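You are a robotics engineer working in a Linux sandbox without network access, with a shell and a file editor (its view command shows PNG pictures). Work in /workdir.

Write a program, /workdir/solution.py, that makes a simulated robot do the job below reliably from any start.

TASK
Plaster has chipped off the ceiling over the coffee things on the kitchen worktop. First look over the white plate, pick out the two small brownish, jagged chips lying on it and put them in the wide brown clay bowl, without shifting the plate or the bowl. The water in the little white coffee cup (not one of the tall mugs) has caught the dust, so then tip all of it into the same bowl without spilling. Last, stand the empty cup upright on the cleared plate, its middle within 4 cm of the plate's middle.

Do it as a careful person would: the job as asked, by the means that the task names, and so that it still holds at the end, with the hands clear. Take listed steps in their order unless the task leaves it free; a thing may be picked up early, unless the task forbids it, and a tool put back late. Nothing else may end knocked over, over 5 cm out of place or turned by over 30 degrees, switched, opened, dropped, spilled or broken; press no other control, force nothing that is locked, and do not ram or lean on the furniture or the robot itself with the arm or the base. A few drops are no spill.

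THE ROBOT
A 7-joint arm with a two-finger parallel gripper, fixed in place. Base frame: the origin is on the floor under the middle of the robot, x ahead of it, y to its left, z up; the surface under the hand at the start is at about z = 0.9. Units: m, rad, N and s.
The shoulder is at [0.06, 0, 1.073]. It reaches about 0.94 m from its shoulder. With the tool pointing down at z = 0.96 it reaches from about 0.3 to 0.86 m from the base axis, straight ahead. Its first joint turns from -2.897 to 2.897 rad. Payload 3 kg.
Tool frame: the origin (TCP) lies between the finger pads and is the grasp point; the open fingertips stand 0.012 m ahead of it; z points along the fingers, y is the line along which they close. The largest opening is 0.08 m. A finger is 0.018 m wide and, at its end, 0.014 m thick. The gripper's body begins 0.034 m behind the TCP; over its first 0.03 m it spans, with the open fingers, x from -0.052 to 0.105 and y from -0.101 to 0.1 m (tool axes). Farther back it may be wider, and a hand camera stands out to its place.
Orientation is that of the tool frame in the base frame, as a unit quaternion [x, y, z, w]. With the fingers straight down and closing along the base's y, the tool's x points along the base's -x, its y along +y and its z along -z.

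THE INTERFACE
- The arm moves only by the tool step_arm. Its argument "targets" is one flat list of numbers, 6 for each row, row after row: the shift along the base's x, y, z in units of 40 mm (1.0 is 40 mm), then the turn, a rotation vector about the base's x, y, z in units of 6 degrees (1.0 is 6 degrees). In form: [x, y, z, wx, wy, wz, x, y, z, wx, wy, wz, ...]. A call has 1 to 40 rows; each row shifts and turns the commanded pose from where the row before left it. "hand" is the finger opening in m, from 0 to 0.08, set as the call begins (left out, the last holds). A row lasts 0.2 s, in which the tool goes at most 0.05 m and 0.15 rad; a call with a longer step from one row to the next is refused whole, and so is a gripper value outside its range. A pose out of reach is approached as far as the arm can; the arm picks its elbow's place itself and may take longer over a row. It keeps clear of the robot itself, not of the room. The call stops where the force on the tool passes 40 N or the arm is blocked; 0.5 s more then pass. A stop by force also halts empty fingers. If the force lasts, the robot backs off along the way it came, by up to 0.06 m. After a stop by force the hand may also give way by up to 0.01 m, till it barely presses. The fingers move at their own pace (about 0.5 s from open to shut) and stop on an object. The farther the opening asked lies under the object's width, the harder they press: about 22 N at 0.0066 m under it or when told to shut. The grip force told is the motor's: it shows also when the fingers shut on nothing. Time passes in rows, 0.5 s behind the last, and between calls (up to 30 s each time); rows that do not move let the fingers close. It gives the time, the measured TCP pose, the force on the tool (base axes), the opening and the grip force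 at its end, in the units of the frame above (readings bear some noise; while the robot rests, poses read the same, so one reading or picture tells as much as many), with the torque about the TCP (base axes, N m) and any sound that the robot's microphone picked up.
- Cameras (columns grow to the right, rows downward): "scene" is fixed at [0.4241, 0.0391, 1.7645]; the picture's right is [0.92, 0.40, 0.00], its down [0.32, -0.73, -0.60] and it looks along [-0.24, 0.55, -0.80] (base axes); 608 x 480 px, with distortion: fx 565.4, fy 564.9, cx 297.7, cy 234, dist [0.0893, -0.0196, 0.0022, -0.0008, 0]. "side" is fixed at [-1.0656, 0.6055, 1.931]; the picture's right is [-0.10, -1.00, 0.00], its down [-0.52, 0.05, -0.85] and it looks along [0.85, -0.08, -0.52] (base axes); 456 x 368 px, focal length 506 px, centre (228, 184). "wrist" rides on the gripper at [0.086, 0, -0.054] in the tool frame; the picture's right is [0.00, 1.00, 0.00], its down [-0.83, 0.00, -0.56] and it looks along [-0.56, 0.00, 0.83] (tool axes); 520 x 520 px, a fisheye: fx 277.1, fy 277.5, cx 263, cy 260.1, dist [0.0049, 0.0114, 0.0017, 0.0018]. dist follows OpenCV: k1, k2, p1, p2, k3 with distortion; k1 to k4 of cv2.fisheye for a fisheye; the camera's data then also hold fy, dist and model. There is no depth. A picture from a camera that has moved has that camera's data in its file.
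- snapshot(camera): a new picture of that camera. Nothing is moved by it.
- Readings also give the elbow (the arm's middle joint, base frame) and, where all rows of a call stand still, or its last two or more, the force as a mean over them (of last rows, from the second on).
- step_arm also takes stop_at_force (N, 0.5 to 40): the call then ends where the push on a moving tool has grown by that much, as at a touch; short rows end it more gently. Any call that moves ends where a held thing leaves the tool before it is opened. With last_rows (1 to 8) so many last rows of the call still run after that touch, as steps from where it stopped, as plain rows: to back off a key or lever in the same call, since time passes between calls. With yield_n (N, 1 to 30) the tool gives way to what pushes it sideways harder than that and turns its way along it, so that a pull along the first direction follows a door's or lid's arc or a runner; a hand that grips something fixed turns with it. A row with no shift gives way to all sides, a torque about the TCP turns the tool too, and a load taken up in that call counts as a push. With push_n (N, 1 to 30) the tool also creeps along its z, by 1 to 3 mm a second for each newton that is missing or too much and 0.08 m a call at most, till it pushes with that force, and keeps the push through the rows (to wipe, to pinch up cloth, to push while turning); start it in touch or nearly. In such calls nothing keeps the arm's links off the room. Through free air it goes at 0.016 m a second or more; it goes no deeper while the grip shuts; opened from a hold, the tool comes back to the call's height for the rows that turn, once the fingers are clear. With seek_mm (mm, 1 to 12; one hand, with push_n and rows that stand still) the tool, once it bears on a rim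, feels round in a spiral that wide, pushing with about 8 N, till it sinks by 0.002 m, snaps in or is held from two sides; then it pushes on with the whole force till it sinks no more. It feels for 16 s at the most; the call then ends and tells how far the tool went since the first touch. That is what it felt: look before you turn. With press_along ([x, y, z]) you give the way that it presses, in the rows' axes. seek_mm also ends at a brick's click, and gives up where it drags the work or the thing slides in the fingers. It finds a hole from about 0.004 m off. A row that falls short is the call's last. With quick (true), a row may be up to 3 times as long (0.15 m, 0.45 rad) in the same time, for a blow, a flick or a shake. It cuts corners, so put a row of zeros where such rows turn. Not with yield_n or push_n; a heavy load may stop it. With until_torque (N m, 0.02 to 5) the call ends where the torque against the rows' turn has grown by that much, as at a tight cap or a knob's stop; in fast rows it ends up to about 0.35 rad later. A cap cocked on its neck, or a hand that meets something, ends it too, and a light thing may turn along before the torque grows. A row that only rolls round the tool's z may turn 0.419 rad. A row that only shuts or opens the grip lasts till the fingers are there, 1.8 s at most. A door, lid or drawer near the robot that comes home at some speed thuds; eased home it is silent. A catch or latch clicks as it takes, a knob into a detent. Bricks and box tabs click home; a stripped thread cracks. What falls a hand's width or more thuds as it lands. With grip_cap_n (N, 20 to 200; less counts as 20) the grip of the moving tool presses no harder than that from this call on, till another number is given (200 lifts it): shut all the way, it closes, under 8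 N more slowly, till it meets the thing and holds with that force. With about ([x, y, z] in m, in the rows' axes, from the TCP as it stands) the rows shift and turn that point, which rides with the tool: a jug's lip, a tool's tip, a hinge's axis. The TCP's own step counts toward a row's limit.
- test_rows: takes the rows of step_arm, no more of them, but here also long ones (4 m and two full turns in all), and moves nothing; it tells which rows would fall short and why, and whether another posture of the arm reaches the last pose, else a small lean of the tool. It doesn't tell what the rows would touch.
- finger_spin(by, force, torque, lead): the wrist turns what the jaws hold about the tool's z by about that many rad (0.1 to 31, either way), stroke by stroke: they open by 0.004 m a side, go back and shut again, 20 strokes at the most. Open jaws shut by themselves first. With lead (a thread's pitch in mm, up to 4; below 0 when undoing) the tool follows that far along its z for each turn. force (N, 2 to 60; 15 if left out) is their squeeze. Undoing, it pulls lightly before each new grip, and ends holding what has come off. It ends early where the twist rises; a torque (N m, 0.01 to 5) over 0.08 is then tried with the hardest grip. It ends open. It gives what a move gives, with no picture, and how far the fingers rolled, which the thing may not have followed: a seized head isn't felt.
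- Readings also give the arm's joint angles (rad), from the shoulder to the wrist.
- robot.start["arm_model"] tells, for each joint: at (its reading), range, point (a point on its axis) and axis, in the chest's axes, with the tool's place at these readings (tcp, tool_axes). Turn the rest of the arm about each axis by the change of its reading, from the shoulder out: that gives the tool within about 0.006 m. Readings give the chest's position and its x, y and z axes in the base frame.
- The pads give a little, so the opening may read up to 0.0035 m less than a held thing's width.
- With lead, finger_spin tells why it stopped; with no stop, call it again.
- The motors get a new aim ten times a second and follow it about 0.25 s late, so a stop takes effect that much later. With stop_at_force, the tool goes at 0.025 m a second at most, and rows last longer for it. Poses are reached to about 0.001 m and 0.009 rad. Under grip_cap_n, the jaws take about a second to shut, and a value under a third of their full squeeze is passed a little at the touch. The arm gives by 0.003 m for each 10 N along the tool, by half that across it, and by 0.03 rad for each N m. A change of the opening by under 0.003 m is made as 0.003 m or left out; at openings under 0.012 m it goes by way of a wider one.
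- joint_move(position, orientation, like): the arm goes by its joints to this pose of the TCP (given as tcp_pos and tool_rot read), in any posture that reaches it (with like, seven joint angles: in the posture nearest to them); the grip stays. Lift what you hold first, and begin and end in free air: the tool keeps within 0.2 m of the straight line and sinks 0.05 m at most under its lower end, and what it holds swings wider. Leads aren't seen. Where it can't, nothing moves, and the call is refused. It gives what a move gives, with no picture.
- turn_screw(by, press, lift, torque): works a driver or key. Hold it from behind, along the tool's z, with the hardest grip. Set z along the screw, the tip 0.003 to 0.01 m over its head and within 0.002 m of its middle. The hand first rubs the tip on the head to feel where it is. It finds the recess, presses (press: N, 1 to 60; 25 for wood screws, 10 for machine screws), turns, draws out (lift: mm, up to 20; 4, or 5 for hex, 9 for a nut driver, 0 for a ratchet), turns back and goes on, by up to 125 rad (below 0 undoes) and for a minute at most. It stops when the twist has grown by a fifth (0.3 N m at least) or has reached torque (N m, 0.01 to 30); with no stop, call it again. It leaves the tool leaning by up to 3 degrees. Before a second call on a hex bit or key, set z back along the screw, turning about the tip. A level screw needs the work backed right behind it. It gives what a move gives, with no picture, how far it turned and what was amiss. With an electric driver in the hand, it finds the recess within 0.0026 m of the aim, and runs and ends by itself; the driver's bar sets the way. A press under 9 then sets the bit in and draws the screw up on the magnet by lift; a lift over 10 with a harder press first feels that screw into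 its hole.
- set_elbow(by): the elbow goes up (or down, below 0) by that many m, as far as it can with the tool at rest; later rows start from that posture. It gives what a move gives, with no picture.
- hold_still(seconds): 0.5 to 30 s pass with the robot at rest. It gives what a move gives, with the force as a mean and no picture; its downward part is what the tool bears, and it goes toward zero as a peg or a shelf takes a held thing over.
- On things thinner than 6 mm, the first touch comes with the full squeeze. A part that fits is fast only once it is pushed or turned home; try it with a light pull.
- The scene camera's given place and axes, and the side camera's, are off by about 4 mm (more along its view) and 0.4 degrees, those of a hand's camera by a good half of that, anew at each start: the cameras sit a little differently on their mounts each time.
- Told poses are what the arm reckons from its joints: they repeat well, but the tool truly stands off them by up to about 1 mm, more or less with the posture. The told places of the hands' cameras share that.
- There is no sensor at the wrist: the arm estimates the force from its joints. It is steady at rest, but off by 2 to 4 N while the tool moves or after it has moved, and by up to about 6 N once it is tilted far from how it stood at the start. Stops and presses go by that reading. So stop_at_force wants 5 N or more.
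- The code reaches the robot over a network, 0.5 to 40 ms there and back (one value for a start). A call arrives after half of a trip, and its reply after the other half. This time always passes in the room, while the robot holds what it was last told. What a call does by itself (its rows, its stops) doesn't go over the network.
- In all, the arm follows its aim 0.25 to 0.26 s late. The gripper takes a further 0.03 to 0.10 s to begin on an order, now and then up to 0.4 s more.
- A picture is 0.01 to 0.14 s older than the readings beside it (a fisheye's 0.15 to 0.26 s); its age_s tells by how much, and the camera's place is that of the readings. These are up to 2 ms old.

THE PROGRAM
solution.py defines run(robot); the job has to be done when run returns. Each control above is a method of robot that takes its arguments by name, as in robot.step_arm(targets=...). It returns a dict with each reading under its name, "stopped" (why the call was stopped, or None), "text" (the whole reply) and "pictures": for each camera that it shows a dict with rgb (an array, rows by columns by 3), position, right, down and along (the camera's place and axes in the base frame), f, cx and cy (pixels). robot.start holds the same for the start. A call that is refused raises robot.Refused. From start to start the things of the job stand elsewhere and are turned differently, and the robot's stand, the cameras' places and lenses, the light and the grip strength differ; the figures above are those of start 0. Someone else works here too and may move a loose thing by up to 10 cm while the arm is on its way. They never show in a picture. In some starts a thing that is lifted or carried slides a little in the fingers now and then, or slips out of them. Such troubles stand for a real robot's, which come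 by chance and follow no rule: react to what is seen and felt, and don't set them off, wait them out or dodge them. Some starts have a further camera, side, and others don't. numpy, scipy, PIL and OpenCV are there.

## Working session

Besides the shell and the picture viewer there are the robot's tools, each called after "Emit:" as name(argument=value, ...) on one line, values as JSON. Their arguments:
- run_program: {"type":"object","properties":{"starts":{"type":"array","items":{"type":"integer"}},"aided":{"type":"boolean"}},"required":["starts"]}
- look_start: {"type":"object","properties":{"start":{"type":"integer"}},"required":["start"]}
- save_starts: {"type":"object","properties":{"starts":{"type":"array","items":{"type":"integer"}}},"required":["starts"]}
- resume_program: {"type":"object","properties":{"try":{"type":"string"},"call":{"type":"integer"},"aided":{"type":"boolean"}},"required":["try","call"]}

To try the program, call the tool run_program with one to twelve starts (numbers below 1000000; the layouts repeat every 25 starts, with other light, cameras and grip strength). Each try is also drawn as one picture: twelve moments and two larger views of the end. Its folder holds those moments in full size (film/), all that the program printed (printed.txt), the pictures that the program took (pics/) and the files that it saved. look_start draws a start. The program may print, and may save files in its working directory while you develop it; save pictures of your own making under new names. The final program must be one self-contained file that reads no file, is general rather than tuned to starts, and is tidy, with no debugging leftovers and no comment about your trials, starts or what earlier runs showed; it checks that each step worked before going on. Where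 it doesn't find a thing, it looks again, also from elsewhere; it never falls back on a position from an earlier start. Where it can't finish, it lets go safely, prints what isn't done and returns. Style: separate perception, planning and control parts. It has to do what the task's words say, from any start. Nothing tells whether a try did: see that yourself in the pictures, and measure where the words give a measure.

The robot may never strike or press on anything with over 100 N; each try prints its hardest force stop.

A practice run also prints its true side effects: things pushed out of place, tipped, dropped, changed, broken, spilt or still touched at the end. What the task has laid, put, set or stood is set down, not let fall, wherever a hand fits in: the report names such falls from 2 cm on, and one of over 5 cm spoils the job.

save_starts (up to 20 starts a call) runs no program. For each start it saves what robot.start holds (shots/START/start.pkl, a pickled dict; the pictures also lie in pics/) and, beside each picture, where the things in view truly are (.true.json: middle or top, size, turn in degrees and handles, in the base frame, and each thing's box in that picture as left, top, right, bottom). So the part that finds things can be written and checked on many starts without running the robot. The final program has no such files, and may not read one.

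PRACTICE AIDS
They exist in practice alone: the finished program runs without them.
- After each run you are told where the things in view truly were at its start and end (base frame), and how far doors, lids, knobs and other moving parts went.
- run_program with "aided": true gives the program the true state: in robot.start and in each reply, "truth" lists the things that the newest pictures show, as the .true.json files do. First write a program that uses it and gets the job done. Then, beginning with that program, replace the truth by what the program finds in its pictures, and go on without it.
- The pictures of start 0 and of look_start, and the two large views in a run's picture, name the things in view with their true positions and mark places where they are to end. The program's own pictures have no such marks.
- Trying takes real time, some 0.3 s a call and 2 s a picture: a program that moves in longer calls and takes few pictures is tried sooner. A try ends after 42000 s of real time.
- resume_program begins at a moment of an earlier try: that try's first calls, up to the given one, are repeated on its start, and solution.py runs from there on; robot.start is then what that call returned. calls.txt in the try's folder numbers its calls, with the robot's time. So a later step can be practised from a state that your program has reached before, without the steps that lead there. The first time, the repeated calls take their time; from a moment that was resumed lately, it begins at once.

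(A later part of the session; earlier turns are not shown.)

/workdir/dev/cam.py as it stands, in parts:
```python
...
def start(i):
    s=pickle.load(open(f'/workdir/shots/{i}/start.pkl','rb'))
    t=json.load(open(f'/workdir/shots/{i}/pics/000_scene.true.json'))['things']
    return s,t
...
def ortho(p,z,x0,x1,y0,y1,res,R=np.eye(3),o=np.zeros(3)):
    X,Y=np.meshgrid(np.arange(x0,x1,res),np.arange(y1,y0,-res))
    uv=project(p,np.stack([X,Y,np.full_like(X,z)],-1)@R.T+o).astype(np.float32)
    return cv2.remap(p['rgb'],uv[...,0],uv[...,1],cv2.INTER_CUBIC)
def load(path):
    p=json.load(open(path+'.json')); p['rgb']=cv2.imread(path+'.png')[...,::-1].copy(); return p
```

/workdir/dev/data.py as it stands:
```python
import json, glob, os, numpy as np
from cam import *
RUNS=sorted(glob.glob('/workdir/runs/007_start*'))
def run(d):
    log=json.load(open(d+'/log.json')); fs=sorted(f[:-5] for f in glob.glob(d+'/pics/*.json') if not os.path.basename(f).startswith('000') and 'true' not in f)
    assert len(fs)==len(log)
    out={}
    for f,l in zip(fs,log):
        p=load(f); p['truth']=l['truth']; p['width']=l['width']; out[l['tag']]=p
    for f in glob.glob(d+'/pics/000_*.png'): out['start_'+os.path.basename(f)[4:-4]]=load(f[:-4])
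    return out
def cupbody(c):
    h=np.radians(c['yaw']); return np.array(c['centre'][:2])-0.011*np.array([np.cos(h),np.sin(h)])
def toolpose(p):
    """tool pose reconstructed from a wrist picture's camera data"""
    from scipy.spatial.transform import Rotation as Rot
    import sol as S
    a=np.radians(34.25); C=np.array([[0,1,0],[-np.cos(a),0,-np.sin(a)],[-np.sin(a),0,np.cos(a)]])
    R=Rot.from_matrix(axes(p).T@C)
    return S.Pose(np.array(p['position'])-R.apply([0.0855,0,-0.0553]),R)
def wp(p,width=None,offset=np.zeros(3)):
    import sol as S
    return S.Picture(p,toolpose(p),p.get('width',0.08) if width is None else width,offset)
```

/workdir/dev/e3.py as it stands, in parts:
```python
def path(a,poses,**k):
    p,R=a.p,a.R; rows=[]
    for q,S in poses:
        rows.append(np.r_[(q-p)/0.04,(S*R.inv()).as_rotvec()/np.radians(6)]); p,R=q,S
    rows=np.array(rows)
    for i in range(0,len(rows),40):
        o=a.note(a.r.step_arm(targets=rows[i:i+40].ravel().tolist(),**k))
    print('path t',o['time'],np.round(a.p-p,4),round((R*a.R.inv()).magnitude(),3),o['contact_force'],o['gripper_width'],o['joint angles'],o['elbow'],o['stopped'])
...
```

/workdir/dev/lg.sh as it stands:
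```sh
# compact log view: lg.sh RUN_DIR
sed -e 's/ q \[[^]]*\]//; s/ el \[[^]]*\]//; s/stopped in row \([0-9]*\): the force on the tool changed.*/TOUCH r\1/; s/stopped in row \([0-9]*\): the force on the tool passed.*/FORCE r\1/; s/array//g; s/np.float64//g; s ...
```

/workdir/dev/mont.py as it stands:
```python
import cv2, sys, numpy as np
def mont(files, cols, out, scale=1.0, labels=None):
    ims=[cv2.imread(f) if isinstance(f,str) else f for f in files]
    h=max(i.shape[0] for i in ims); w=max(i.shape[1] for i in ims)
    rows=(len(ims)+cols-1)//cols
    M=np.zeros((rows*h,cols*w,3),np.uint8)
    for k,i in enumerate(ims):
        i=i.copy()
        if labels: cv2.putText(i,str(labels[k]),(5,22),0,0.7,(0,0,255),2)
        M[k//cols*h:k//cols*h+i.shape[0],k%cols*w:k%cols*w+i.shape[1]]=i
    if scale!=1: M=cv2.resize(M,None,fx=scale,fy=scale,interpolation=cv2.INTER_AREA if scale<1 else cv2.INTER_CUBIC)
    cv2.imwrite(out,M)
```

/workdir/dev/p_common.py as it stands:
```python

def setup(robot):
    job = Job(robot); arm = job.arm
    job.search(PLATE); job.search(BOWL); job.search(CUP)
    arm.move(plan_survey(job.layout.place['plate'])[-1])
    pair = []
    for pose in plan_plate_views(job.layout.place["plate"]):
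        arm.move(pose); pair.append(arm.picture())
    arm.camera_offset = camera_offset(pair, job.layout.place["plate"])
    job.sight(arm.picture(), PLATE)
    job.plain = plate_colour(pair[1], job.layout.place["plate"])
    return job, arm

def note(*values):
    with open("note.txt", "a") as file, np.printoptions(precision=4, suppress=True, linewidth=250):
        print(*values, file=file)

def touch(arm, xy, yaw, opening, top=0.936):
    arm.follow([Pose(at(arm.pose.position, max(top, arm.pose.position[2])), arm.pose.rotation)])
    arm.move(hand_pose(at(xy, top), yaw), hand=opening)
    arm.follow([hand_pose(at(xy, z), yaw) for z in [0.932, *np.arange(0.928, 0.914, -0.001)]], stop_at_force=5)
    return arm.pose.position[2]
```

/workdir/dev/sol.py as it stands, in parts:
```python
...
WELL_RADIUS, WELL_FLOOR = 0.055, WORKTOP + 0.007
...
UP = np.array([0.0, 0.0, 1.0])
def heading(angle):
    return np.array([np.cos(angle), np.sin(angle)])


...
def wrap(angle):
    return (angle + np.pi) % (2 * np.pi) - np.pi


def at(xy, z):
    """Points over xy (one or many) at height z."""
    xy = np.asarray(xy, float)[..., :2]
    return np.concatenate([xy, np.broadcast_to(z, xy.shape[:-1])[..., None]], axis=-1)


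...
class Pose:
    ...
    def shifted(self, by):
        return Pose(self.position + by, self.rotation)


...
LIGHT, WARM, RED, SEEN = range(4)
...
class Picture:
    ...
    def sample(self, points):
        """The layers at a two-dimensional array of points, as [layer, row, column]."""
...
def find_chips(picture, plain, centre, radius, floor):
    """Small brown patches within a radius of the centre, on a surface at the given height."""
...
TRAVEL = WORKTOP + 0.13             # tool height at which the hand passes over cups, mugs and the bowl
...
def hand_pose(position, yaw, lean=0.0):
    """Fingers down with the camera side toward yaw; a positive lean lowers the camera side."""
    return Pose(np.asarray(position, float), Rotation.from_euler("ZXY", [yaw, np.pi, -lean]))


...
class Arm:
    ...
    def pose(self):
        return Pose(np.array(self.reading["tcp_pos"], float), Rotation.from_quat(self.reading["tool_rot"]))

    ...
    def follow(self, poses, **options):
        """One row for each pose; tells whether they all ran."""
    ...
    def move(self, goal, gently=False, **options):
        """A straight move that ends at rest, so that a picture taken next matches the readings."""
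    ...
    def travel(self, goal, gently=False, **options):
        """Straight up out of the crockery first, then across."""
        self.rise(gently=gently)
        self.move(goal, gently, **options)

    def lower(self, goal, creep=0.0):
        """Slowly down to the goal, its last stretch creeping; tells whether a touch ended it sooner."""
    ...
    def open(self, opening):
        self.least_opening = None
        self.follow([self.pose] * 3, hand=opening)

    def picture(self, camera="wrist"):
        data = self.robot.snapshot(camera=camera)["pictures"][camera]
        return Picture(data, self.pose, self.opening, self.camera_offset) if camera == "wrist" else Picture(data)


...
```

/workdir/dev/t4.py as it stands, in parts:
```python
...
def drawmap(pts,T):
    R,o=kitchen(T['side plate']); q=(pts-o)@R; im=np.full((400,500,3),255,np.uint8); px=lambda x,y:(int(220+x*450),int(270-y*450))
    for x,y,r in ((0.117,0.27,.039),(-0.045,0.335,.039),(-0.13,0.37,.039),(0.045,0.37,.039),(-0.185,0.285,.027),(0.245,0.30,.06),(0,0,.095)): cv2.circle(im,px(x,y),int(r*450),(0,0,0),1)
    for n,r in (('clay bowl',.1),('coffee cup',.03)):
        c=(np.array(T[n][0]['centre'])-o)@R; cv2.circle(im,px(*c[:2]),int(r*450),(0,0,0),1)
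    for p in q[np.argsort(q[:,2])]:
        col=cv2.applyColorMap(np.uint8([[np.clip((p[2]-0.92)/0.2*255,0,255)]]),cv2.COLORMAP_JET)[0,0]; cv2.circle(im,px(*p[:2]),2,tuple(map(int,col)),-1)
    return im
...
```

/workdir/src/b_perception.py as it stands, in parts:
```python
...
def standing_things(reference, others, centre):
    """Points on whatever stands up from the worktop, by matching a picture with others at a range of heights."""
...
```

```bash
cd /workdir; grep -v "changed by as much" runs/011_start216/log.txt | grep -B1 -A1 stopped | sed -e 's/ q \[[^]]*\]//; s/ el \[[^]]*\]//' | cut -c1-330
```

```text
  rows 4 [0.2424, 0.6004, 0.9268] err [0.8 0.6 2.6] F [0.3, -0.6, 7.6] w 0.0057 
  rows 3 [0.2416, 0.6, 0.9339] err [-0.8 -0.4 -4.9] F [0.6, -0.1, -0.5] w 0.0 stopped in row 3: the held thing left the tool; the commanded pose is now the measured one
  rows 3 [0.2428, 0.6002, 0.9386] err [ 0.4 -0.2 -0.2] F [0.9, 1.5, -0.4] w 0.0 
--
  rows 1 [0.2304, 0.5862, 0.9205] err [0. 0. 0.] F [0.9, 0.8, 1.1] w 0.0151 
  rows 1 [0.2299, 0.5869, 0.9251] err [-0.5  0.7  4.6] F [-0.3, 1.7, 0.8] w 0.0081 stopped in row 1: the held thing left the tool; the commanded pose is now the measured one
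  rows 4 [0.2298, 0.5866, 0.9233] err [-0.1 -0.3 -1.8] F [0.7, 0.4, 0.0] w 0.0043 
--
  rows 1 [0.2318, 0.5847, 0.9202] err [-0.1  0.   0. ] F [0.6, -0.3, -1.6] w 0.0154 
  rows 1 [0.2314, 0.5849, 0.9253] err [-0.4  0.2  5.1] F [0.3, 1.1, 0.1] w 0.0119 stopped in row 1: the held thing left the tool; the commanded pose is now the measured one
  rows 4 [0.2315, 0.5854, 0.9259] err [0.1 0.5 0.6] F [0.9, 1.0, 0.9] w 0.0081 stopped in row 1: the force on the tool passed its limit at 40 N (the readings are from after the stop); the commanded pose is now the measured one
  rows 3 [0.2319, 0.5855, 0.9373] err [ 0.4  0.1 -0.6] F [1.3, 0.7, 1.4] w 0.0081 
```

```bash
cd /workdir; cat >> dev/p_common.py <<'E'

def long_axis(chip):
    a = np.radians(np.arange(0, 180, 5)); return a[np.argmin([np.ptp(chip.outline @ heading(x + np.pi / 2)) for x in a])]

def trials(robot, count, close, shift=0.0):
    job, arm = setup(robot); plate = job.layout.place['plate']; rng = np.random.default_rng(1)
    for trial in range(count):
        arm.travel(hand_pose(at(plate + [0.03, 0], TRAVEL), np.pi))
        pic = arm.picture()
        chips = sorted(find_chips(pic, job.plain, plate, 0.09, WELL_FLOOR), key=lambda c: pic.sample(at(c.centre, 0.91)[None, None])[LIGHT][0, 0])
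        dark = trial % 3 != 2
        chip = chips[0] if dark else chips[-1]
        yaw = np.pi + wrap(2 * long_axis(chip)) / 2 + (0.25 if trial == 0 else 0)
        width = np.ptp(chip.outline @ heading(yaw + np.pi / 2))
        centre = chip.centre + shift * heading(yaw)
        arm.move(hand_pose(at(centre, 0.935), yaw), hand=0.024)
        arm.lower(hand_pose(at(centre, 0.916), yaw), creep=0.009)
        z = arm.pose.position[2]
        out = close(arm, width)
        stop = arm.follow([arm.pose.shifted(0.004 * k * UP) for k in (1, 2, 3, 4, 5)] + [arm.pose.shifted(0.02 * UP)] * 3)
        note(trial, 'dark' if dark else 'tan', (chip.centre - plate) * 1000, round(np.degrees(yaw)), f'vis {width:.4f} z {z:.4f}', out, 'lifted', arm.opening, arm.reading['gripper_force'])
        if arm.opening > 0.002:
            back = plate + np.array([0.022, 0.012]) * (1 if dark else -1)
            arm.move(hand_pose(at(back, 0.94), np.pi)); arm.move(hand_pose(at(back, 0.926), np.pi))
        arm.open(0.024)

def why(arm):
    s = arm.reading['stopped'] or ''
    return 'F' if 'passed' in s else 'L' if 'left' in s else ''
E
cat > dev/p3.py <<'E'

def close(arm, width):
    out = []
    for w in np.arange(0.018, 0.0105, -0.0007):
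        arm.follow([arm.pose], hand=w + 0.004, grip_cap_n=20)
        arm.follow([arm.pose], hand=w)
        if arm.reading['gripper_force'] > 0.4 or why(arm): out.append(f"{w*1000:.1f}:{arm.opening*1000:.1f},{arm.reading['gripper_force']},{arm.pose.position[2]:.4f}{why(arm)}")
        if arm.reading['gripper_force'] > 1.5: break
    arm.follow([arm.pose.shifted(0.003 * k * UP) for k in (1, 2, 3)]); out.append(f"up {arm.opening*1000:.1f},{arm.reading['gripper_force']}{why(arm)}")
    arm.follow([arm.pose] * 4, hand=0.0); out.append(f"shut {arm.opening*1000:.1f},{arm.reading['gripper_force']}{why(arm)}")
    return ' '.join(out)

def run(robot):
    trials(robot, 9, close)
E
cat dev/sol.py dev/p_common.py dev/p3.py > solution.py
```

```text
(no output)
```

Emit:
run_program(starts=[216], aided=true)

```text
start 216: the program ran to its end; ended at 332 s after 237 calls; force stops 0; side effects: none; picture: runs/012_start216/film.png
truly, at the start (base frame, m): plaster flake middle [0.179, 0.561, 0.91], turned 0.0 degrees; clay bowl middle [0.454, 0.657, 0.931], turned 167.0 degrees; plaster flake middle [0.24, 0.6, 0.91], turned 1.0 degrees; coffee cup middle [0.048, 0.573, 0.926], turned 17.0 degrees; side plate middle [0.21, 0.58, 0.908], turned 0.0 degrees; cleaning cloth middle [-0.14, 0.629, 0.905], its own corners [[-0.184, 0.575, 0.903], [-0.179, 0.573, 0.905], [-0.177, 0.574, 0.906], [-0.182, 0.577, 0.909]], 27% lying open
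truly, at the end (base frame, m): plaster flake middle [0.188, 0.572, 0.91], turned -28.0 degrees; clay bowl middle [0.454, 0.657, 0.931], turned 167.0 degrees; plaster flake middle [0.252, 0.603, 0.91], turned 66.0 degrees; coffee cup middle [0.048, 0.573, 0.926], turned 17.0 degrees; side plate middle [0.21, 0.587, 0.908], turned 2.0 degrees; mug middle [0.346, 0.858, 0.947], turned 10.0 degrees; cleaning cloth middle [-0.14, 0.629, 0.905], its own corners [[-0.184, 0.575, 0.903], [-0.179, 0.573, 0.905], [-0.177, 0.574, 0.906], [-0.182, 0.577, 0.909]], 27% lying open; cream pot middle [0.025, 0.865, 0.933], turned 0.0 degrees; mug middle [0.175, 0.931, 0.947], turned 80.0 degrees; oven timer dial middle [0.456, 0.33, 0.785], turned to -0.0 degrees (shut 0.0, open 270.0); mug middle [0.275, 0.949, 0.947], turned -20.0 degrees; mug middle [0.069, 0.953, 0.947], turned 170.0 degrees; storage crock middle [0.455, 0.88, 0.985], turned 0.0 degrees; crock lid middle [0.455, 0.88, 1.086], turned 0.0 degrees
truly, parts that move: oven timer dial turns from 0 (shut) to 270 (open) degrees: -0 at the start, -0 to -0 on the way, -0 at the end
```

```bash
cd /workdir; cat $(ls -d runs/* | tail -1)/note.txt | sed "s/np.float64//g; s/, ''//g"
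```

```text
0 dark [34.4377 19.3342] 194 vis 0.0099 z 0.9215 13.1:13.2,1.2,0.9220 12.4:12.7,1.6,0.9223 up 12.2,0.0 shut 0.0,3.9 lifted 0.0 3.8
1 dark [32.7983 18.6957] 215 vis 0.0090 z 0.9204 13.1:13.8,1.8,0.9209 up 13.0,0.0 shut 0.0,22.4 lifted 0.0 21.9
2 tan [-27.6869 -20.2065] 200 vis 0.0121 z 0.9206 15.9:16.2,0.5,0.9206 15.2:14.9,13.9,0.9206 up 14.9,13.3 shut 14.9,16.3 lifted 0.0146 15.5
3 dark [30.7771 17.4275] 225 vis 0.0085 z 0.9203 11.7:11.1,14.7,0.9223 up 11.9,0.0 shut 2.2,18.6 lifted 0.0 22.1
4 dark [37.2385 29.2495] 240 vis 0.0087 z 0.9237 11.0:11.3,1.3,0.9241 up 11.1,0.0 shut 0.0,16.0 lifted 0.0 16.6
5 tan [-23.3988  -8.1988] 165 vis 0.0123 z 0.9203 16.6:16.7,1.8,0.9204 up 16.7,2.0 shut 0.0,21.1 lifted 0.0 20.9
6 dark [38.2775 28.8811] 250 vis 0.0084 z 0.9245 11.0:11.1,0.7,0.9247 up 10.8,0.1 shut 0.0,17.2 lifted 0.0 17.4
7 dark [40.1456 27.4079] 255 vis 0.0084 z 0.9246 up 10.8,0.2 shut 0.0,17.7 lifted 0.0 17.1
8 tan [-29.677    5.2199] 115 vis 0.0120 z 0.9204 16.6:14.6,23.0,0.9206 up 14.6,22.9 shut 14.6,17.5 lifted 0.0146 17.7
```

```bash
cd /workdir; cat > dev/p4.py <<'E'

def state(arm):
    return f"{arm.opening*1000:.1f},{arm.reading['gripper_force']},z{arm.pose.position[2]:.4f},F{arm.reading['contact_force'][2]}{why(arm)}"

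def direct(arm, width):
    arm.follow([arm.pose] * 5, hand=0.0, grip_cap_n=20); return state(arm)

def pressed(n):
    def close(arm, width):
        arm.follow([arm.pose] * 4, push_n=n); a = state(arm)
        arm.reading = arm.robot.step_arm(targets=[0] * 30, hand=0.0, grip_cap_n=20, push_n=n); return a + ' ' + state(arm)
    return close

def run(robot):
    plate = [t for t in robot.start['truth'] if t['name'] == 'side plate'][0]['centre']
    key = (round(plate[0], 2), round(plate[1], 2))
    name, close, shift = {(0.21, 0.58): ('direct', direct, 0), (0.26, 0.48): ('press 12', pressed(12), 0), (0.16, 0.58): ('toward +x tool', direct, 0.006), (0.21, 0.48): ('toward -x tool', direct, -0.006)}[key]
    note(name); trials(robot, 10, close, shift)
E
cat dev/sol.py dev/p_common.py dev/p4.py > solution.py
```

```text
(no output)
```

Emit:
run_program(starts=[16,4,6,20], aided=true)

```text
start 16: the program ran to its end; ended at 174 s after 108 calls; force stops 0; side effects: none; picture: runs/013_start16/film.png
truly, at the start (base frame, m): plaster flake middle [0.179, 0.561, 0.91], turned 0.0 degrees; clay bowl middle [0.454, 0.657, 0.931], turned 167.0 degrees; plaster flake middle [0.24, 0.6, 0.91], turned 1.0 degrees; coffee cup middle [0.048, 0.573, 0.926], turned 17.0 degrees; side plate middle [0.21, 0.58, 0.908], turned 0.0 degrees
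truly, at the end (base frame, m): plaster flake middle [0.185, 0.566, 0.911], turned 27.0 degrees; clay bowl middle [0.454, 0.657, 0.931], turned 167.0 degrees; plaster flake middle [0.23, 0.595, 0.911], turned -5.0 degrees; coffee cup middle [0.048, 0.573, 0.926], turned 17.0 degrees; side plate middle [0.21, 0.59, 0.908], turned 4.0 degrees; mug middle [0.346, 0.858, 0.947], turned 10.0 degrees; programme dial middle [0.04, 0.462, 0.763], turned to 0.0 degrees (shut 0.0, open 300.0); mug middle [0.175, 0.931, 0.947], turned 80.0 degrees; cream pot middle [0.025, 0.865, 0.933], turned 0.0 degrees; mug middle [0.275, 0.949, 0.947], turned -20.0 degrees; spin speed dial middle [-0.06, 0.462, 0.755], turned to 60.0 degrees (shut 0.0, open 120.0); storage crock middle [0.455, 0.88, 0.985], turned 0.0 degrees; oven timer dial middle [0.456, 0.33, 0.785], turned to -0.0 degrees (shut 0.0, open 270.0); cleaning cloth middle [-0.14, 0.629, 0.905], its own corners [[-0.184, 0.575, 0.903], [-0.179, 0.573, 0.905], [-0.177, 0.574, 0.906], [-0.182, 0.577, 0.909]], 27% lying open; mug middle [0.069, 0.953, 0.947], turned 170.0 degrees; crock lid middle [0.455, 0.88, 1.086], turned 0.0 degrees
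truly, parts that move: programme dial turns from 0 (shut) to 300 (open) degrees: 0 at the start, 0 to 0 on the way, 0 at the end; spin speed dial turns from 0 (shut) to 120 (open) degrees: 60 at the start, 60 to 60 on the way, 60 at the end; oven timer dial turns from 0 (shut) to 270 (open) degrees: -0 at the start, -0 to -0 on the way, -0 at the end

start 4: the program ran to its end; ended at 192 s after 123 calls; force stops 0; side effects: flake broken; picture: runs/013_start4/film.png
truly, at the start (base frame, m): plaster flake middle [0.229, 0.461, 0.91], turned 0.0 degrees; clay bowl middle [0.486, 0.443, 0.931], turned -83.0 degrees; plaster flake middle [0.29, 0.5, 0.91], turned 1.0 degrees; coffee cup middle [0.077, 0.473, 0.926], turned 135.0 degrees; side plate middle [0.26, 0.48, 0.908], turned 0.0 degrees
truly, at the end (base frame, m): plaster flake middle [0.27, 0.484, 0.91], turned -48.0 degrees; clay bowl middle [0.486, 0.443, 0.931], turned -83.0 degrees; plaster flake middle [13.952, 7.947, -60.0], turned 41.0 degrees; coffee cup middle [0.077, 0.473, 0.926], turned 135.0 degrees; side plate middle [0.26, 0.485, 0.908], turned -1.0 degrees; programme dial middle [0.091, 0.362, 0.763], turned to 0.0 degrees (shut 0.0, open 300.0); mug middle [0.396, 0.758, 0.947], turned 10.0 degrees; mug middle [0.225, 0.831, 0.947], turned 80.0 degrees; cream pot middle [0.075, 0.765, 0.933], turned 0.0 degrees; spin speed dial middle [-0.01, 0.362, 0.755], turned to 60.0 degrees (shut 0.0, open 120.0); cleaning cloth middle [-0.09, 0.529, 0.905], its own corners [[-0.134, 0.475, 0.903], [-0.129, 0.473, 0.905], [-0.127, 0.474, 0.906], [-0.132, 0.477, 0.909]], 27% lying open; oven timer dial middle [0.506, 0.23, 0.785], turned to -0.0 degrees (shut 0.0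, open 270.0); mug middle [0.325, 0.849, 0.947], turned -20.0 degrees; storage crock middle [0.505, 0.78, 0.985], turned 0.0 degrees; mug middle [0.119, 0.853, 0.947], turned 170.0 degrees; crock lid middle [0.505, 0.78, 1.086], turned 0.0 degrees
truly, parts that move: programme dial turns from 0 (shut) to 300 (open) degrees: 0 at the start, 0 to 0 on the way, 0 at the end; spin speed dial turns from 0 (shut) to 120 (open) degrees: 60 at the start, 60 to 60 on the way, 60 at the end; oven timer dial turns from 0 (shut) to 270 (open) degrees: -0 at the start, -0 to -0 on the way, -0 at the end

start 6: the program ran to its end; ended at 181 s after 108 calls; force stops 0; side effects: none; picture: runs/013_start6/film.png
truly, at the start (base frame, m): plaster flake middle [0.129, 0.561, 0.91], turned 0.0 degrees; clay bowl middle [0.438, 0.618, 0.931], turned -99.0 degrees; plaster flake middle [0.19, 0.6, 0.91], turned 1.0 degrees; coffee cup middle [-0.013, 0.516, 0.926], turned 125.0 degrees; side plate middle [0.16, 0.58, 0.908], turned 0.0 degrees
truly, at the end (base frame, m): plaster flake middle [0.143, 0.572, 0.91], turned -15.0 degrees; clay bowl middle [0.438, 0.618, 0.931], turned -99.0 degrees; plaster flake middle [0.186, 0.593, 0.911], turned -4.0 degrees; coffee cup middle [-0.013, 0.516, 0.926], turned 125.0 degrees; side plate middle [0.163, 0.579, 0.908], turned -1.0 degrees; mug middle [0.296, 0.858, 0.947], turned 10.0 degrees; mug middle [0.125, 0.931, 0.947], turned 80.0 degrees; cream pot middle [-0.025, 0.865, 0.933], turned 0.0 degrees; mug middle [0.225, 0.949, 0.947], turned -20.0 degrees; storage crock middle [0.405, 0.88, 0.985], turned 0.0 degrees; oven timer dial middle [0.406, 0.33, 0.785], turned to -0.0 degrees (shut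 0.0, open 270.0); cleaning cloth middle [-0.19, 0.629, 0.905], its own corners [[-0.234, 0.575, 0.903], [-0.229, 0.573, 0.905], [-0.227, 0.574, 0.906], [-0.232, 0.577, 0.909]], 27% lying open; mug middle [0.019, 0.953, 0.947], turned 170.0 degrees; crock lid middle [0.405, 0.88, 1.086], turned 0.0 degrees
truly, parts that move: programme dial turns from 0 (shut) to 300 (open) degrees: 0 at the start, 0 to 0 on the way, 0 at the end; oven timer dial turns from 0 (shut) to 270 (open) degrees: -0 at the start, -0 to -0 on the way, -0 at the end

start 20: the program ran to its end; ended at 173 s after 106 calls; force stops 0; side effects: none; picture: runs/013_start20/film.png
truly, at the start (base frame, m): plaster flake middle [0.179, 0.461, 0.91], turned 0.0 degrees; clay bowl middle [0.487, 0.517, 0.931], turned 68.0 degrees; plaster flake middle [0.24, 0.5, 0.91], turned 1.0 degrees; coffee cup middle [0.049, 0.454, 0.926], turned -164.0 degrees; side plate middle [0.21, 0.48, 0.908], turned 0.0 degrees; cleaning cloth middle [-0.14, 0.529, 0.905], its own corners [[-0.184, 0.475, 0.903], [-0.179, 0.473, 0.905], [-0.177, 0.474, 0.906], [-0.182, 0.477, 0.909]], 27% lying open; cream pot middle [0.025, 0.765, 0.933], turned 0.0 degrees
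truly, at the end (base frame, m): plaster flake middle [0.181, 0.472, 0.91], turned -32.0 degrees; clay bowl middle [0.487, 0.517, 0.931], turned 68.0 degrees; plaster flake middle [0.225, 0.487, 0.911], turned 17.0 degrees; coffee cup middle [0.049, 0.454, 0.926], turned -164.0 degrees; side plate middle [0.209, 0.484, 0.908], turned 1.0 degrees; mug middle [0.346, 0.758, 0.947], turned 10.0 degrees; programme dial middle [0.04, 0.362, 0.763], turned to 0.0 degrees (shut 0.0, open 300.0); mug middle [0.175, 0.831, 0.947], turned 80.0 degrees; cream pot middle [0.025, 0.765, 0.933], turned 0.0 degrees; mug middle [0.275, 0.849, 0.947], turned -20.0 degrees; spin speed dial middle [-0.06, 0.362, 0.755], turned to 60.0 degrees (shut 0.0, open 120.0); storage crock middle [0.455, 0.78, 0.985], turned 0.0 degrees; oven timer dial middle [0.456, 0.23, 0.785], turned to -0.0 degrees (shut 0.0, open 270.0); cleaning cloth middle [-0.14, 0.529, 0.905], its own corners [[-0.184, 0.475, 0.903], [-0.179, 0.473, 0.905], [-0.177, 0.474, 0.906], [-0.182, 0.477, 0.909]], 27% lying open; mug middle [0.069, 0.853, 0.947], turned 170.0 degrees; crock lid middle [0.455, 0.78, 1.086], turned 0.0 degrees
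truly, parts that move: programme dial turns from 0 (shut) to 300 (open) degrees: 0 at the start, 0 to 0 on the way, 0 at the end; spin speed dial turns from 0 (shut) to 120 (open) degrees: 60 at the start, 60 to 60 on the way, 60 at the end; oven timer dial turns from 0 (shut) to 270 (open) degrees: -0 at the start, -0 to -0 on the way, -0 at the end
```

```bash
cd /workdir; for d in $(ls -d runs/* | tail -4); do cat $d/note.txt | sed 's/\([0-9]\.[0-9]\)[0-9]* *\([-0-9 ]*\.[0-9]\)[0-9 ]*\]/\1 \2]/'; done
```

```text
direct
0 dark [34.1 18.8] 209 vis 0.0111 z 0.9204 6.7,13.6,z0.9261,F11.3 lifted 0.0037 16.9
1 dark [15.8 20.9] 220 vis 0.0094 z 0.9204 10.1,17.5,z0.9238,F8.5 lifted 0.0045 17.8
2 tan [-27.1 -15.2] 200 vis 0.0118 z 0.9209 14.7,17.4,z0.9209,F2.0 lifted 0.0147 17.2
3 dark [22.3 15.5] 210 vis 0.0092 z 0.9202 5.0,17.2,z0.9203,F1.7 lifted 0.005 16.8
4 dark [13.3 3.3] 180 vis 0.0096 z 0.9203 13.1,18.9,z0.9205,F1.7 lifted 0.0131 19.0
5 tan [-21.3 -9.8] 165 vis 0.0122 z 0.9204 6.2,13.9,z0.9204,F2.1L lifted 0.0061 27.4
6 dark [20.8 10.1] 180 vis 0.0102 z 0.9202 13.6,18.5,z0.9203,F0.7 lifted 0.0136 18.2
7 dark [19.8 5.2] 155 vis 0.0100 z 0.9204 13.4,18.1,z0.9204,F2.8 lifted 0.0134 18.3
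8 tan [-18.1 -0.8] 180 vis 0.0114 z 0.9203 14.7,18.9,z0.9204,F2.3 lifted 0.0149 19.7
9 dark [23.2 12.1] 180 vis 0.0102 z 0.9204 13.1,19.1,z0.9209,F5.3 lifted 0.0131 18.3
toward -x tool
0 dark [34.4 19.4] 209 vis 0.0114 z 0.9213 0.0,0.0,z0.9212,F1.4 lifted 0.0 0.1
1 dark [27.0 3.6] 240 vis 0.0091 z 0.9204 5.4,18.1,z0.9267,F11.2 lifted 0.0026 18.9
2 tan [-28.7 -21.8] 200 vis 0.0123 z 0.9204 14.7,17.7,z0.9206,F-0.5 lifted 0.0147 18.0
3 dark [10.8 0.9] 195 vis 0.0105 z 0.9203 13.8,20.1,z0.9204,F-0.6 lifted 0.0138 20.9
4 dark [14.9 11.4] 180 vis 0.0102 z 0.9201 13.8,21.0,z0.9202,F1.7 lifted 0.0138 20.7
5 tan [-28.1 -11.6] 165 vis 0.0123 z 0.9203 14.4,17.4,z0.9208,F1.9 lifted 0.0144 20.5
6 dark [16.4 11.7] 180 vis 0.0102 z 0.9204 13.8,19.9,z0.9204,F0.0 lifted 0.0138 19.8
7 dark [16.5 10.4] 180 vis 0.0102 z 0.9203 13.8,20.4,z0.9204,F-0.9 lifted 0.0138 20.5
8 tan [-30.0 -10.9] 160 vis 0.0120 z 0.9203 14.7,17.2,z0.9204,F-0.1 lifted 0.0147 17.8
9 dark [16.1 12.5] 180 vis 0.0102 z 0.9205 13.8,20.5,z0.9206,F-1.7 lifted 0.0138 20.2
press 12
0 dark [33.9 19.1] 209 vis 0.0105 z 0.9204 24.3,0.8,z0.9203,F12.4 4.5,45.4,z0.9204,F-0.6L lifted 0.004 18.3
1 dark [-28.1 -20.9] 200 vis 0.0120 z 0.9208 24.2,1.4,z0.9205,F13.0 14.6,17.3,z0.9203,F12.1 lifted 0.0146 17.7
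2 tan [23.8 7.2] 165 vis 0.0120 z 0.9273 24.3,0.2,z0.9269,F12.5 0.0,22.9,z0.9273,F11.5 lifted 0.0 22.6
3 dark [24.9 2.4] 195 vis 0.0119 z 0.9261 23.8,0.1,z0.9258,F11.6 0.0,34.9,z0.9267,F12.7 lifted 0.0 35.2
4 dark [24.1 -0.0] 200 vis 0.0119 z 0.9259 23.8,0.0,z0.9250,F11.0 0.0,1.1,z0.9270,F12.7 lifted 0.0 0.7
5 tan [23.6 -1.7] 200 vis 0.0119 z 0.9252 23.8,0.1,z0.9249,F11.1 0.0,26.4,z0.9269,F10.5 lifted 0.0 26.3
6 dark [23.1 -3.2] 200 vis 0.0119 z 0.9234 23.8,0.0,z0.9231,F10.2 14.2,16.0,z0.9234,F11.5 lifted 0.0 0.1
7 dark [13.9 0.4] 135 vis 0.0119 z 0.9252 23.7,0.2,z0.9248,F12.0 0.0,34.6,z0.9271,F-0.2L lifted 0.0 34.7
8 tan [12.7 0.3] 135 vis 0.0119 z 0.9252 23.5,0.0,z0.9250,F11.7 0.0,35.0,z0.9269,F12.0 lifted 0.0 35.0
9 dark [11.6 -0.0] 140 vis 0.0121 z 0.9251 23.8,0.1,z0.9248,F13.0 0.0,34.2,z0.9268,F11.7 lifted 0.0 34.3
toward +x tool
0 dark [33.9 19.0] 209 vis 0.0106 z 0.9219 5.0,20.9,z0.9217,F-0.1 lifted 0.005 21.7
1 dark [36.3 4.5] 195 vis 0.0090 z 0.9211 11.8,17.0,z0.9228,F5.4 lifted 0.0045 21.8
2 tan [-28.2 -21.5] 195 vis 0.0120 z 0.9224 14.8,18.5,z0.9224,F1.4 lifted 0.0148 19.0
3 dark [24.7 16.2] 210 vis 0.0089 z 0.9211 11.3,17.9,z0.9224,F5.0 lifted 0.0046 21.8
4 dark [29.7 17.1] 215 vis 0.0087 z 0.9209 10.6,17.6,z0.9244,F7.3 lifted 0.0043 20.8
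5 tan [-15.1 -11.8] 180 vis 0.0114 z 0.9209 15.0,17.5,z0.9209,F2.3 lifted 0.015 17.7
6 dark [28.1 17.1] 210 vis 0.0088 z 0.9212 9.4,23.1,z0.9258,F10.5 lifted 0.0048 20.9
7 dark [24.6 8.5] 230 vis 0.0085 z 0.9210 4.9,21.7,z0.9212,F0.9 lifted 0.0049 21.5
8 tan [-15.8 -11.1] 180 vis 0.0114 z 0.9210 14.8,18.0,z0.9210,F1.9 lifted 0.0148 17.4
9 dark [28.5 7.6] 180 vis 0.0096 z 0.9212 13.4,19.8,z0.9212,F0.9 lifted 0.0134 20.3
```

```bash
cd /workdir; sh dev/lg.sh runs/013_start4 | sed -n 10,24p | cut -c1-190; python3 - <<'E'
import sys; sys.path.insert(0,'dev')
from mont import *; from data import *; import glob
fs=sorted(glob.glob('runs/013_start4/pics/*wrist.png'))[4:9]
mont([ortho(load(f[:-4]),0.91,0.19,0.33,0.41,0.55,0.0005)[...,::-1] for f in fs],5,'v/a.png',1)
E
```

```text
  rows 7 [0.2899, 0.4799, 1.03] err [-0.2  0.1  0. ] F [-0.4, -0.1, 1.7] w 0.08 
  rows 8 [0.2942, 0.4993, 0.9351] err [0.1 0.3 0.1] F [0.4, 0.1, 0.6] w 0.0242 
  rows 12 [0.294, 0.4986, 0.9204] err [-0.1 -0.4  4.4] F [-1.1, -0.7, 0.1] w 0.0242 TOUCH r11
  rows 4 [0.294, 0.4986, 0.9203] err [ 0.   0.  -0.1] F [-2.9, -4.6, 12.4] w 0.0243 
  rows 8 [0.2946, 0.4996, 0.9399] err [ 0.2  0.5 -0.5] F [-1.1, -0.7, -1.0] w 0.004 
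  rows 8 [0.2825, 0.4912, 0.9402] err [ 0.4 -0.6  0.2] F [-0.6, 0.0, 0.2] w 0.004 
  rows 3 [0.2814, 0.492, 0.9262] err [-0.7  0.2  0.2] F [-1.3, 0.0, 1.1] w 0.004 
  rows 3 [0.2814, 0.4921, 0.9262] err [0.  0.1 0. ] F [-1.2, 0.1, 0.5] w 0.024 
  rows 6 [0.2813, 0.492, 1.0301] err [-0.1 -0.1  0.1] F [-1.6, 1.1, 0.1] w 0.024 
  rows 3 [0.2902, 0.4796, 1.0295] err [ 0.1 -0.2 -0.5] F [0.0, 1.6, 0.8] w 0.024 
  rows 6 [0.2328, 0.4592, 0.9348] err [ 0.8  0.4 -0.2] F [0.0, -0.7, -0.1] w 0.024 
  rows 11 [0.2312, 0.4594, 0.9208] err [-0.8  0.6  4.8] F [1.2, -0.4, 0.4] w 0.024 TOUCH r10
  rows 4 [0.2311, 0.4595, 0.9205] err [-0.1  0.1 -0.3] F [-0.2, -4.0, 13.0] w 0.0242 
  rows 8 [0.2317, 0.4591, 0.935] err [-0.3 -0.5 -5.3] F [-0.1, -0.7, -0.9] w 0.0146 
  rows 7 [0.2821, 0.4914, 0.9389] err [-0.  -0.4 -1.1] F [-1.8, -1.0, 1.2] w 0.0146 
```

View /workdir/v/a.png

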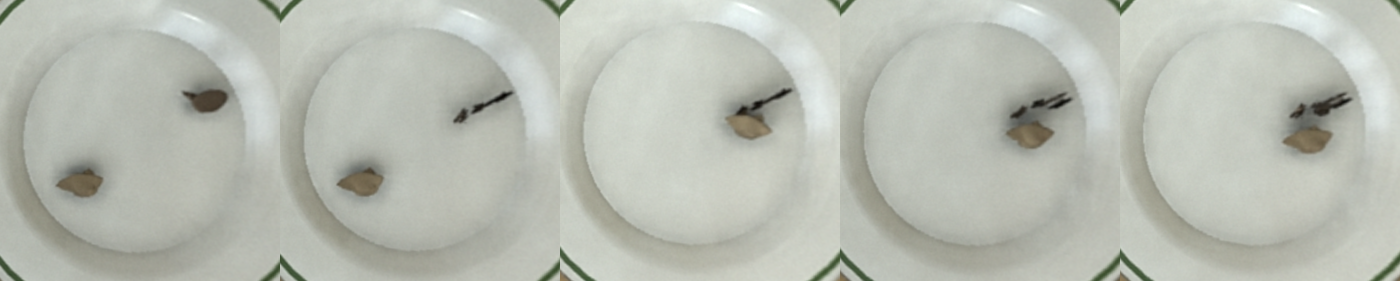

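```bash
cd /workdir; cat > dev/p5.py <<'E'

def state(arm):
    return f"{arm.opening*1000:.1f},{arm.reading['gripper_force']},z{arm.pose.position[2]:.4f},F{arm.reading['contact_force'][2]}{why(arm)}"

def direct(arm, width):
    arm.follow([arm.pose] * 5, hand=0.0, grip_cap_n=20); a = state(arm)
    arm.follow([arm.pose.shifted(0.004 * k * UP) for k in (1, 2, 3)]); b = state(arm)
    if arm.opening > 0.01:
        arm.follow([arm.pose] * 5, hand=0.0, grip_cap_n=200); b += ' full ' + state(arm)
    return a + ' up ' + b

def run(robot):
    trials(robot, 9, direct, 0.003)
E
cat dev/sol.py dev/p_common.py dev/p5.py > solution.py
```

```text
(no output)
```

Emit:
run_program(starts=[4], aided=true)

```text
start 4: the program ran to its end; ended at 191 s after 114 calls; force stops 1, the hardest at 40 N; side effects: flake broken; picture: runs/014_start4/film.png
truly, at the start (base frame, m): plaster flake middle [0.229, 0.461, 0.91], turned 0.0 degrees; clay bowl middle [0.486, 0.443, 0.931], turned -83.0 degrees; plaster flake middle [0.29, 0.5, 0.91], turned 1.0 degrees; coffee cup middle [0.077, 0.473, 0.926], turned 135.0 degrees; side plate middle [0.26, 0.48, 0.908], turned 0.0 degrees
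truly, at the end (base frame, m): plaster flake middle [14.95, 7.953, -60.0], turned 0.0 degrees; clay bowl middle [0.486, 0.443, 0.931], turned -83.0 degrees; plaster flake middle [0.258, 0.469, 0.91], turned 63.0 degrees; coffee cup middle [0.077, 0.473, 0.926], turned 135.0 degrees; side plate middle [0.26, 0.485, 0.908], turned 2.0 degrees; programme dial middle [0.091, 0.362, 0.763], turned to 0.0 degrees (shut 0.0, open 300.0); mug middle [0.396, 0.758, 0.947], turned 10.0 degrees; cream pot middle [0.075, 0.765, 0.933], turned 0.0 degrees; spin speed dial middle [-0.01, 0.362, 0.755], turned to 60.0 degrees (shut 0.0, open 120.0); mug middle [0.225, 0.831, 0.947], turned 80.0 degrees; cleaning cloth middle [-0.09, 0.529, 0.905], its own corners [[-0.134, 0.475, 0.903], [-0.129, 0.473, 0.905], [-0.127, 0.474, 0.906], [-0.132, 0.477, 0.909]], 27% lying open; oven timer dial middle [0.506, 0.23, 0.785], turned to -0.0 degrees (shut 0.0, open 270.0); mug middle [0.325, 0.849, 0.947], turned -20.0 degrees; storage crock middle [0.505, 0.78, 0.985], turned 0.0 degrees; mug middle [0.119, 0.853, 0.947], turned 170.0 degrees; crock lid middle [0.505, 0.78, 1.086], turned 0.0 degrees
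truly, parts that move: programme dial turns from 0 (shut) to 300 (open) degrees: 0 at the start, 0 to 0 on the way, 0 at the end; spin speed dial turns from 0 (shut) to 120 (open) degrees: 60 at the start, 60 to 60 on the way, 60 at the end; oven timer dial turns from 0 (shut) to 270 (open) degrees: -0 at the start, -0 to -0 on the way, -0 at the end
```

```bash
cd /workdir; for d in $(ls -d runs/* | tail -1); do cat $d/note.txt | sed 's/\([0-9]\.[0-9]\)[0-9]* *\([-0-9 ]*\.[0-9]\)[0-9 ]*\]/\1 \2]/'; done
```

```text
0 dark [33.7 19.1] 194 vis 0.0097 z 0.9206 5.0,19.5,z0.9207,F0.9 up 5.0,19.5,z0.9325,F-0.2 lifted 0.005 18.7
1 dark [20.4 20.9] 235 vis 0.0086 z 0.9203 5.0,19.7,z0.9212,F2.5 up 5.0,19.6,z0.9324,F-0.5 lifted 0.005 18.9
2 tan [-27.0 -20.5] 200 vis 0.0119 z 0.9214 14.9,17.5,z0.9213,F1.2 up 14.9,16.9,z0.9332,F0.3 full 4.8,44.8,z0.9335,F0.6 lifted 0.0048 45.0
3 dark [27.9 23.0] 225 vis 0.0085 z 0.9204 9.9,20.2,z0.9243,F7.6 up 4.8,19.1,z0.9324,F-0.6 lifted 0.0048 18.7
4 dark [28.2 16.9] 205 vis 0.0092 z 0.9203 10.4,17.6,z0.9238,F6.7 up 4.6,19.6,z0.9323,F0.7 lifted 0.0046 19.2
5 tan [23.2 21.3] 230 vis 0.0087 z 0.9206 5.0,18.5,z0.9205,F1.7 up 5.0,18.5,z0.9325,F-0.3 lifted 0.005 18.4
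6 dark [-8.3 -8.1] 240 vis 0.0088 z 0.9282 0.0,0.0,z0.9283,F0.4 up 0.0,0.1,z0.9403,F-1.1 lifted 0.0 0.1
7 dark [-29.6 -12.3] 160 vis 0.0055 z 0.9254 3.2,19.4,z0.9255,F-0.6 up 3.2,19.6,z0.9368,F-1.8 lifted 0.0032 18.8
8 tan [-3.2 -7.0] 255 vis 0.0087 z 0.9252 0.0,34.5,z0.9259,F2.9 up 0.0,34.8,z0.9368,F-1.0 lifted 0.0 35.0
```

```bash
cd /workdir
python3 - <<'E'
import sys; sys.path.insert(0,'dev')
from mont import *; from data import *; import glob, sol as S
from t4 import drawmap
fs=sorted(glob.glob('runs/008_start200/pics/*wrist.png'))
ims=[cv2.imread(f) for f in fs[-9:-3]]+[cv2.imread(f) for f in fs[-2:]]
mont(ims,4,'v/a.png',0.8)
ims=[]
for d,i in (('008_start200',0),('008_start216',16)):
    fs=sorted(glob.glob(f'runs/{d}/pics/*wrist.png'))[1:6]; V=[wp(load(f[:-4])) for f in fs]
    s,t=start(i); T={n:[a for a in t if a['name']==n] for n in ('side plate','clay bowl','coffee cup')}
    ims+= [cv2.resize(cv2.imread(fs[-1]),(400,400)),drawmap(S.standing_things(V[-1],V[:-1],T['side plate'][0]['centre']),T)]
mont(ims,4,'v/b.png',0.9)
E
```

```text
(no output)
```

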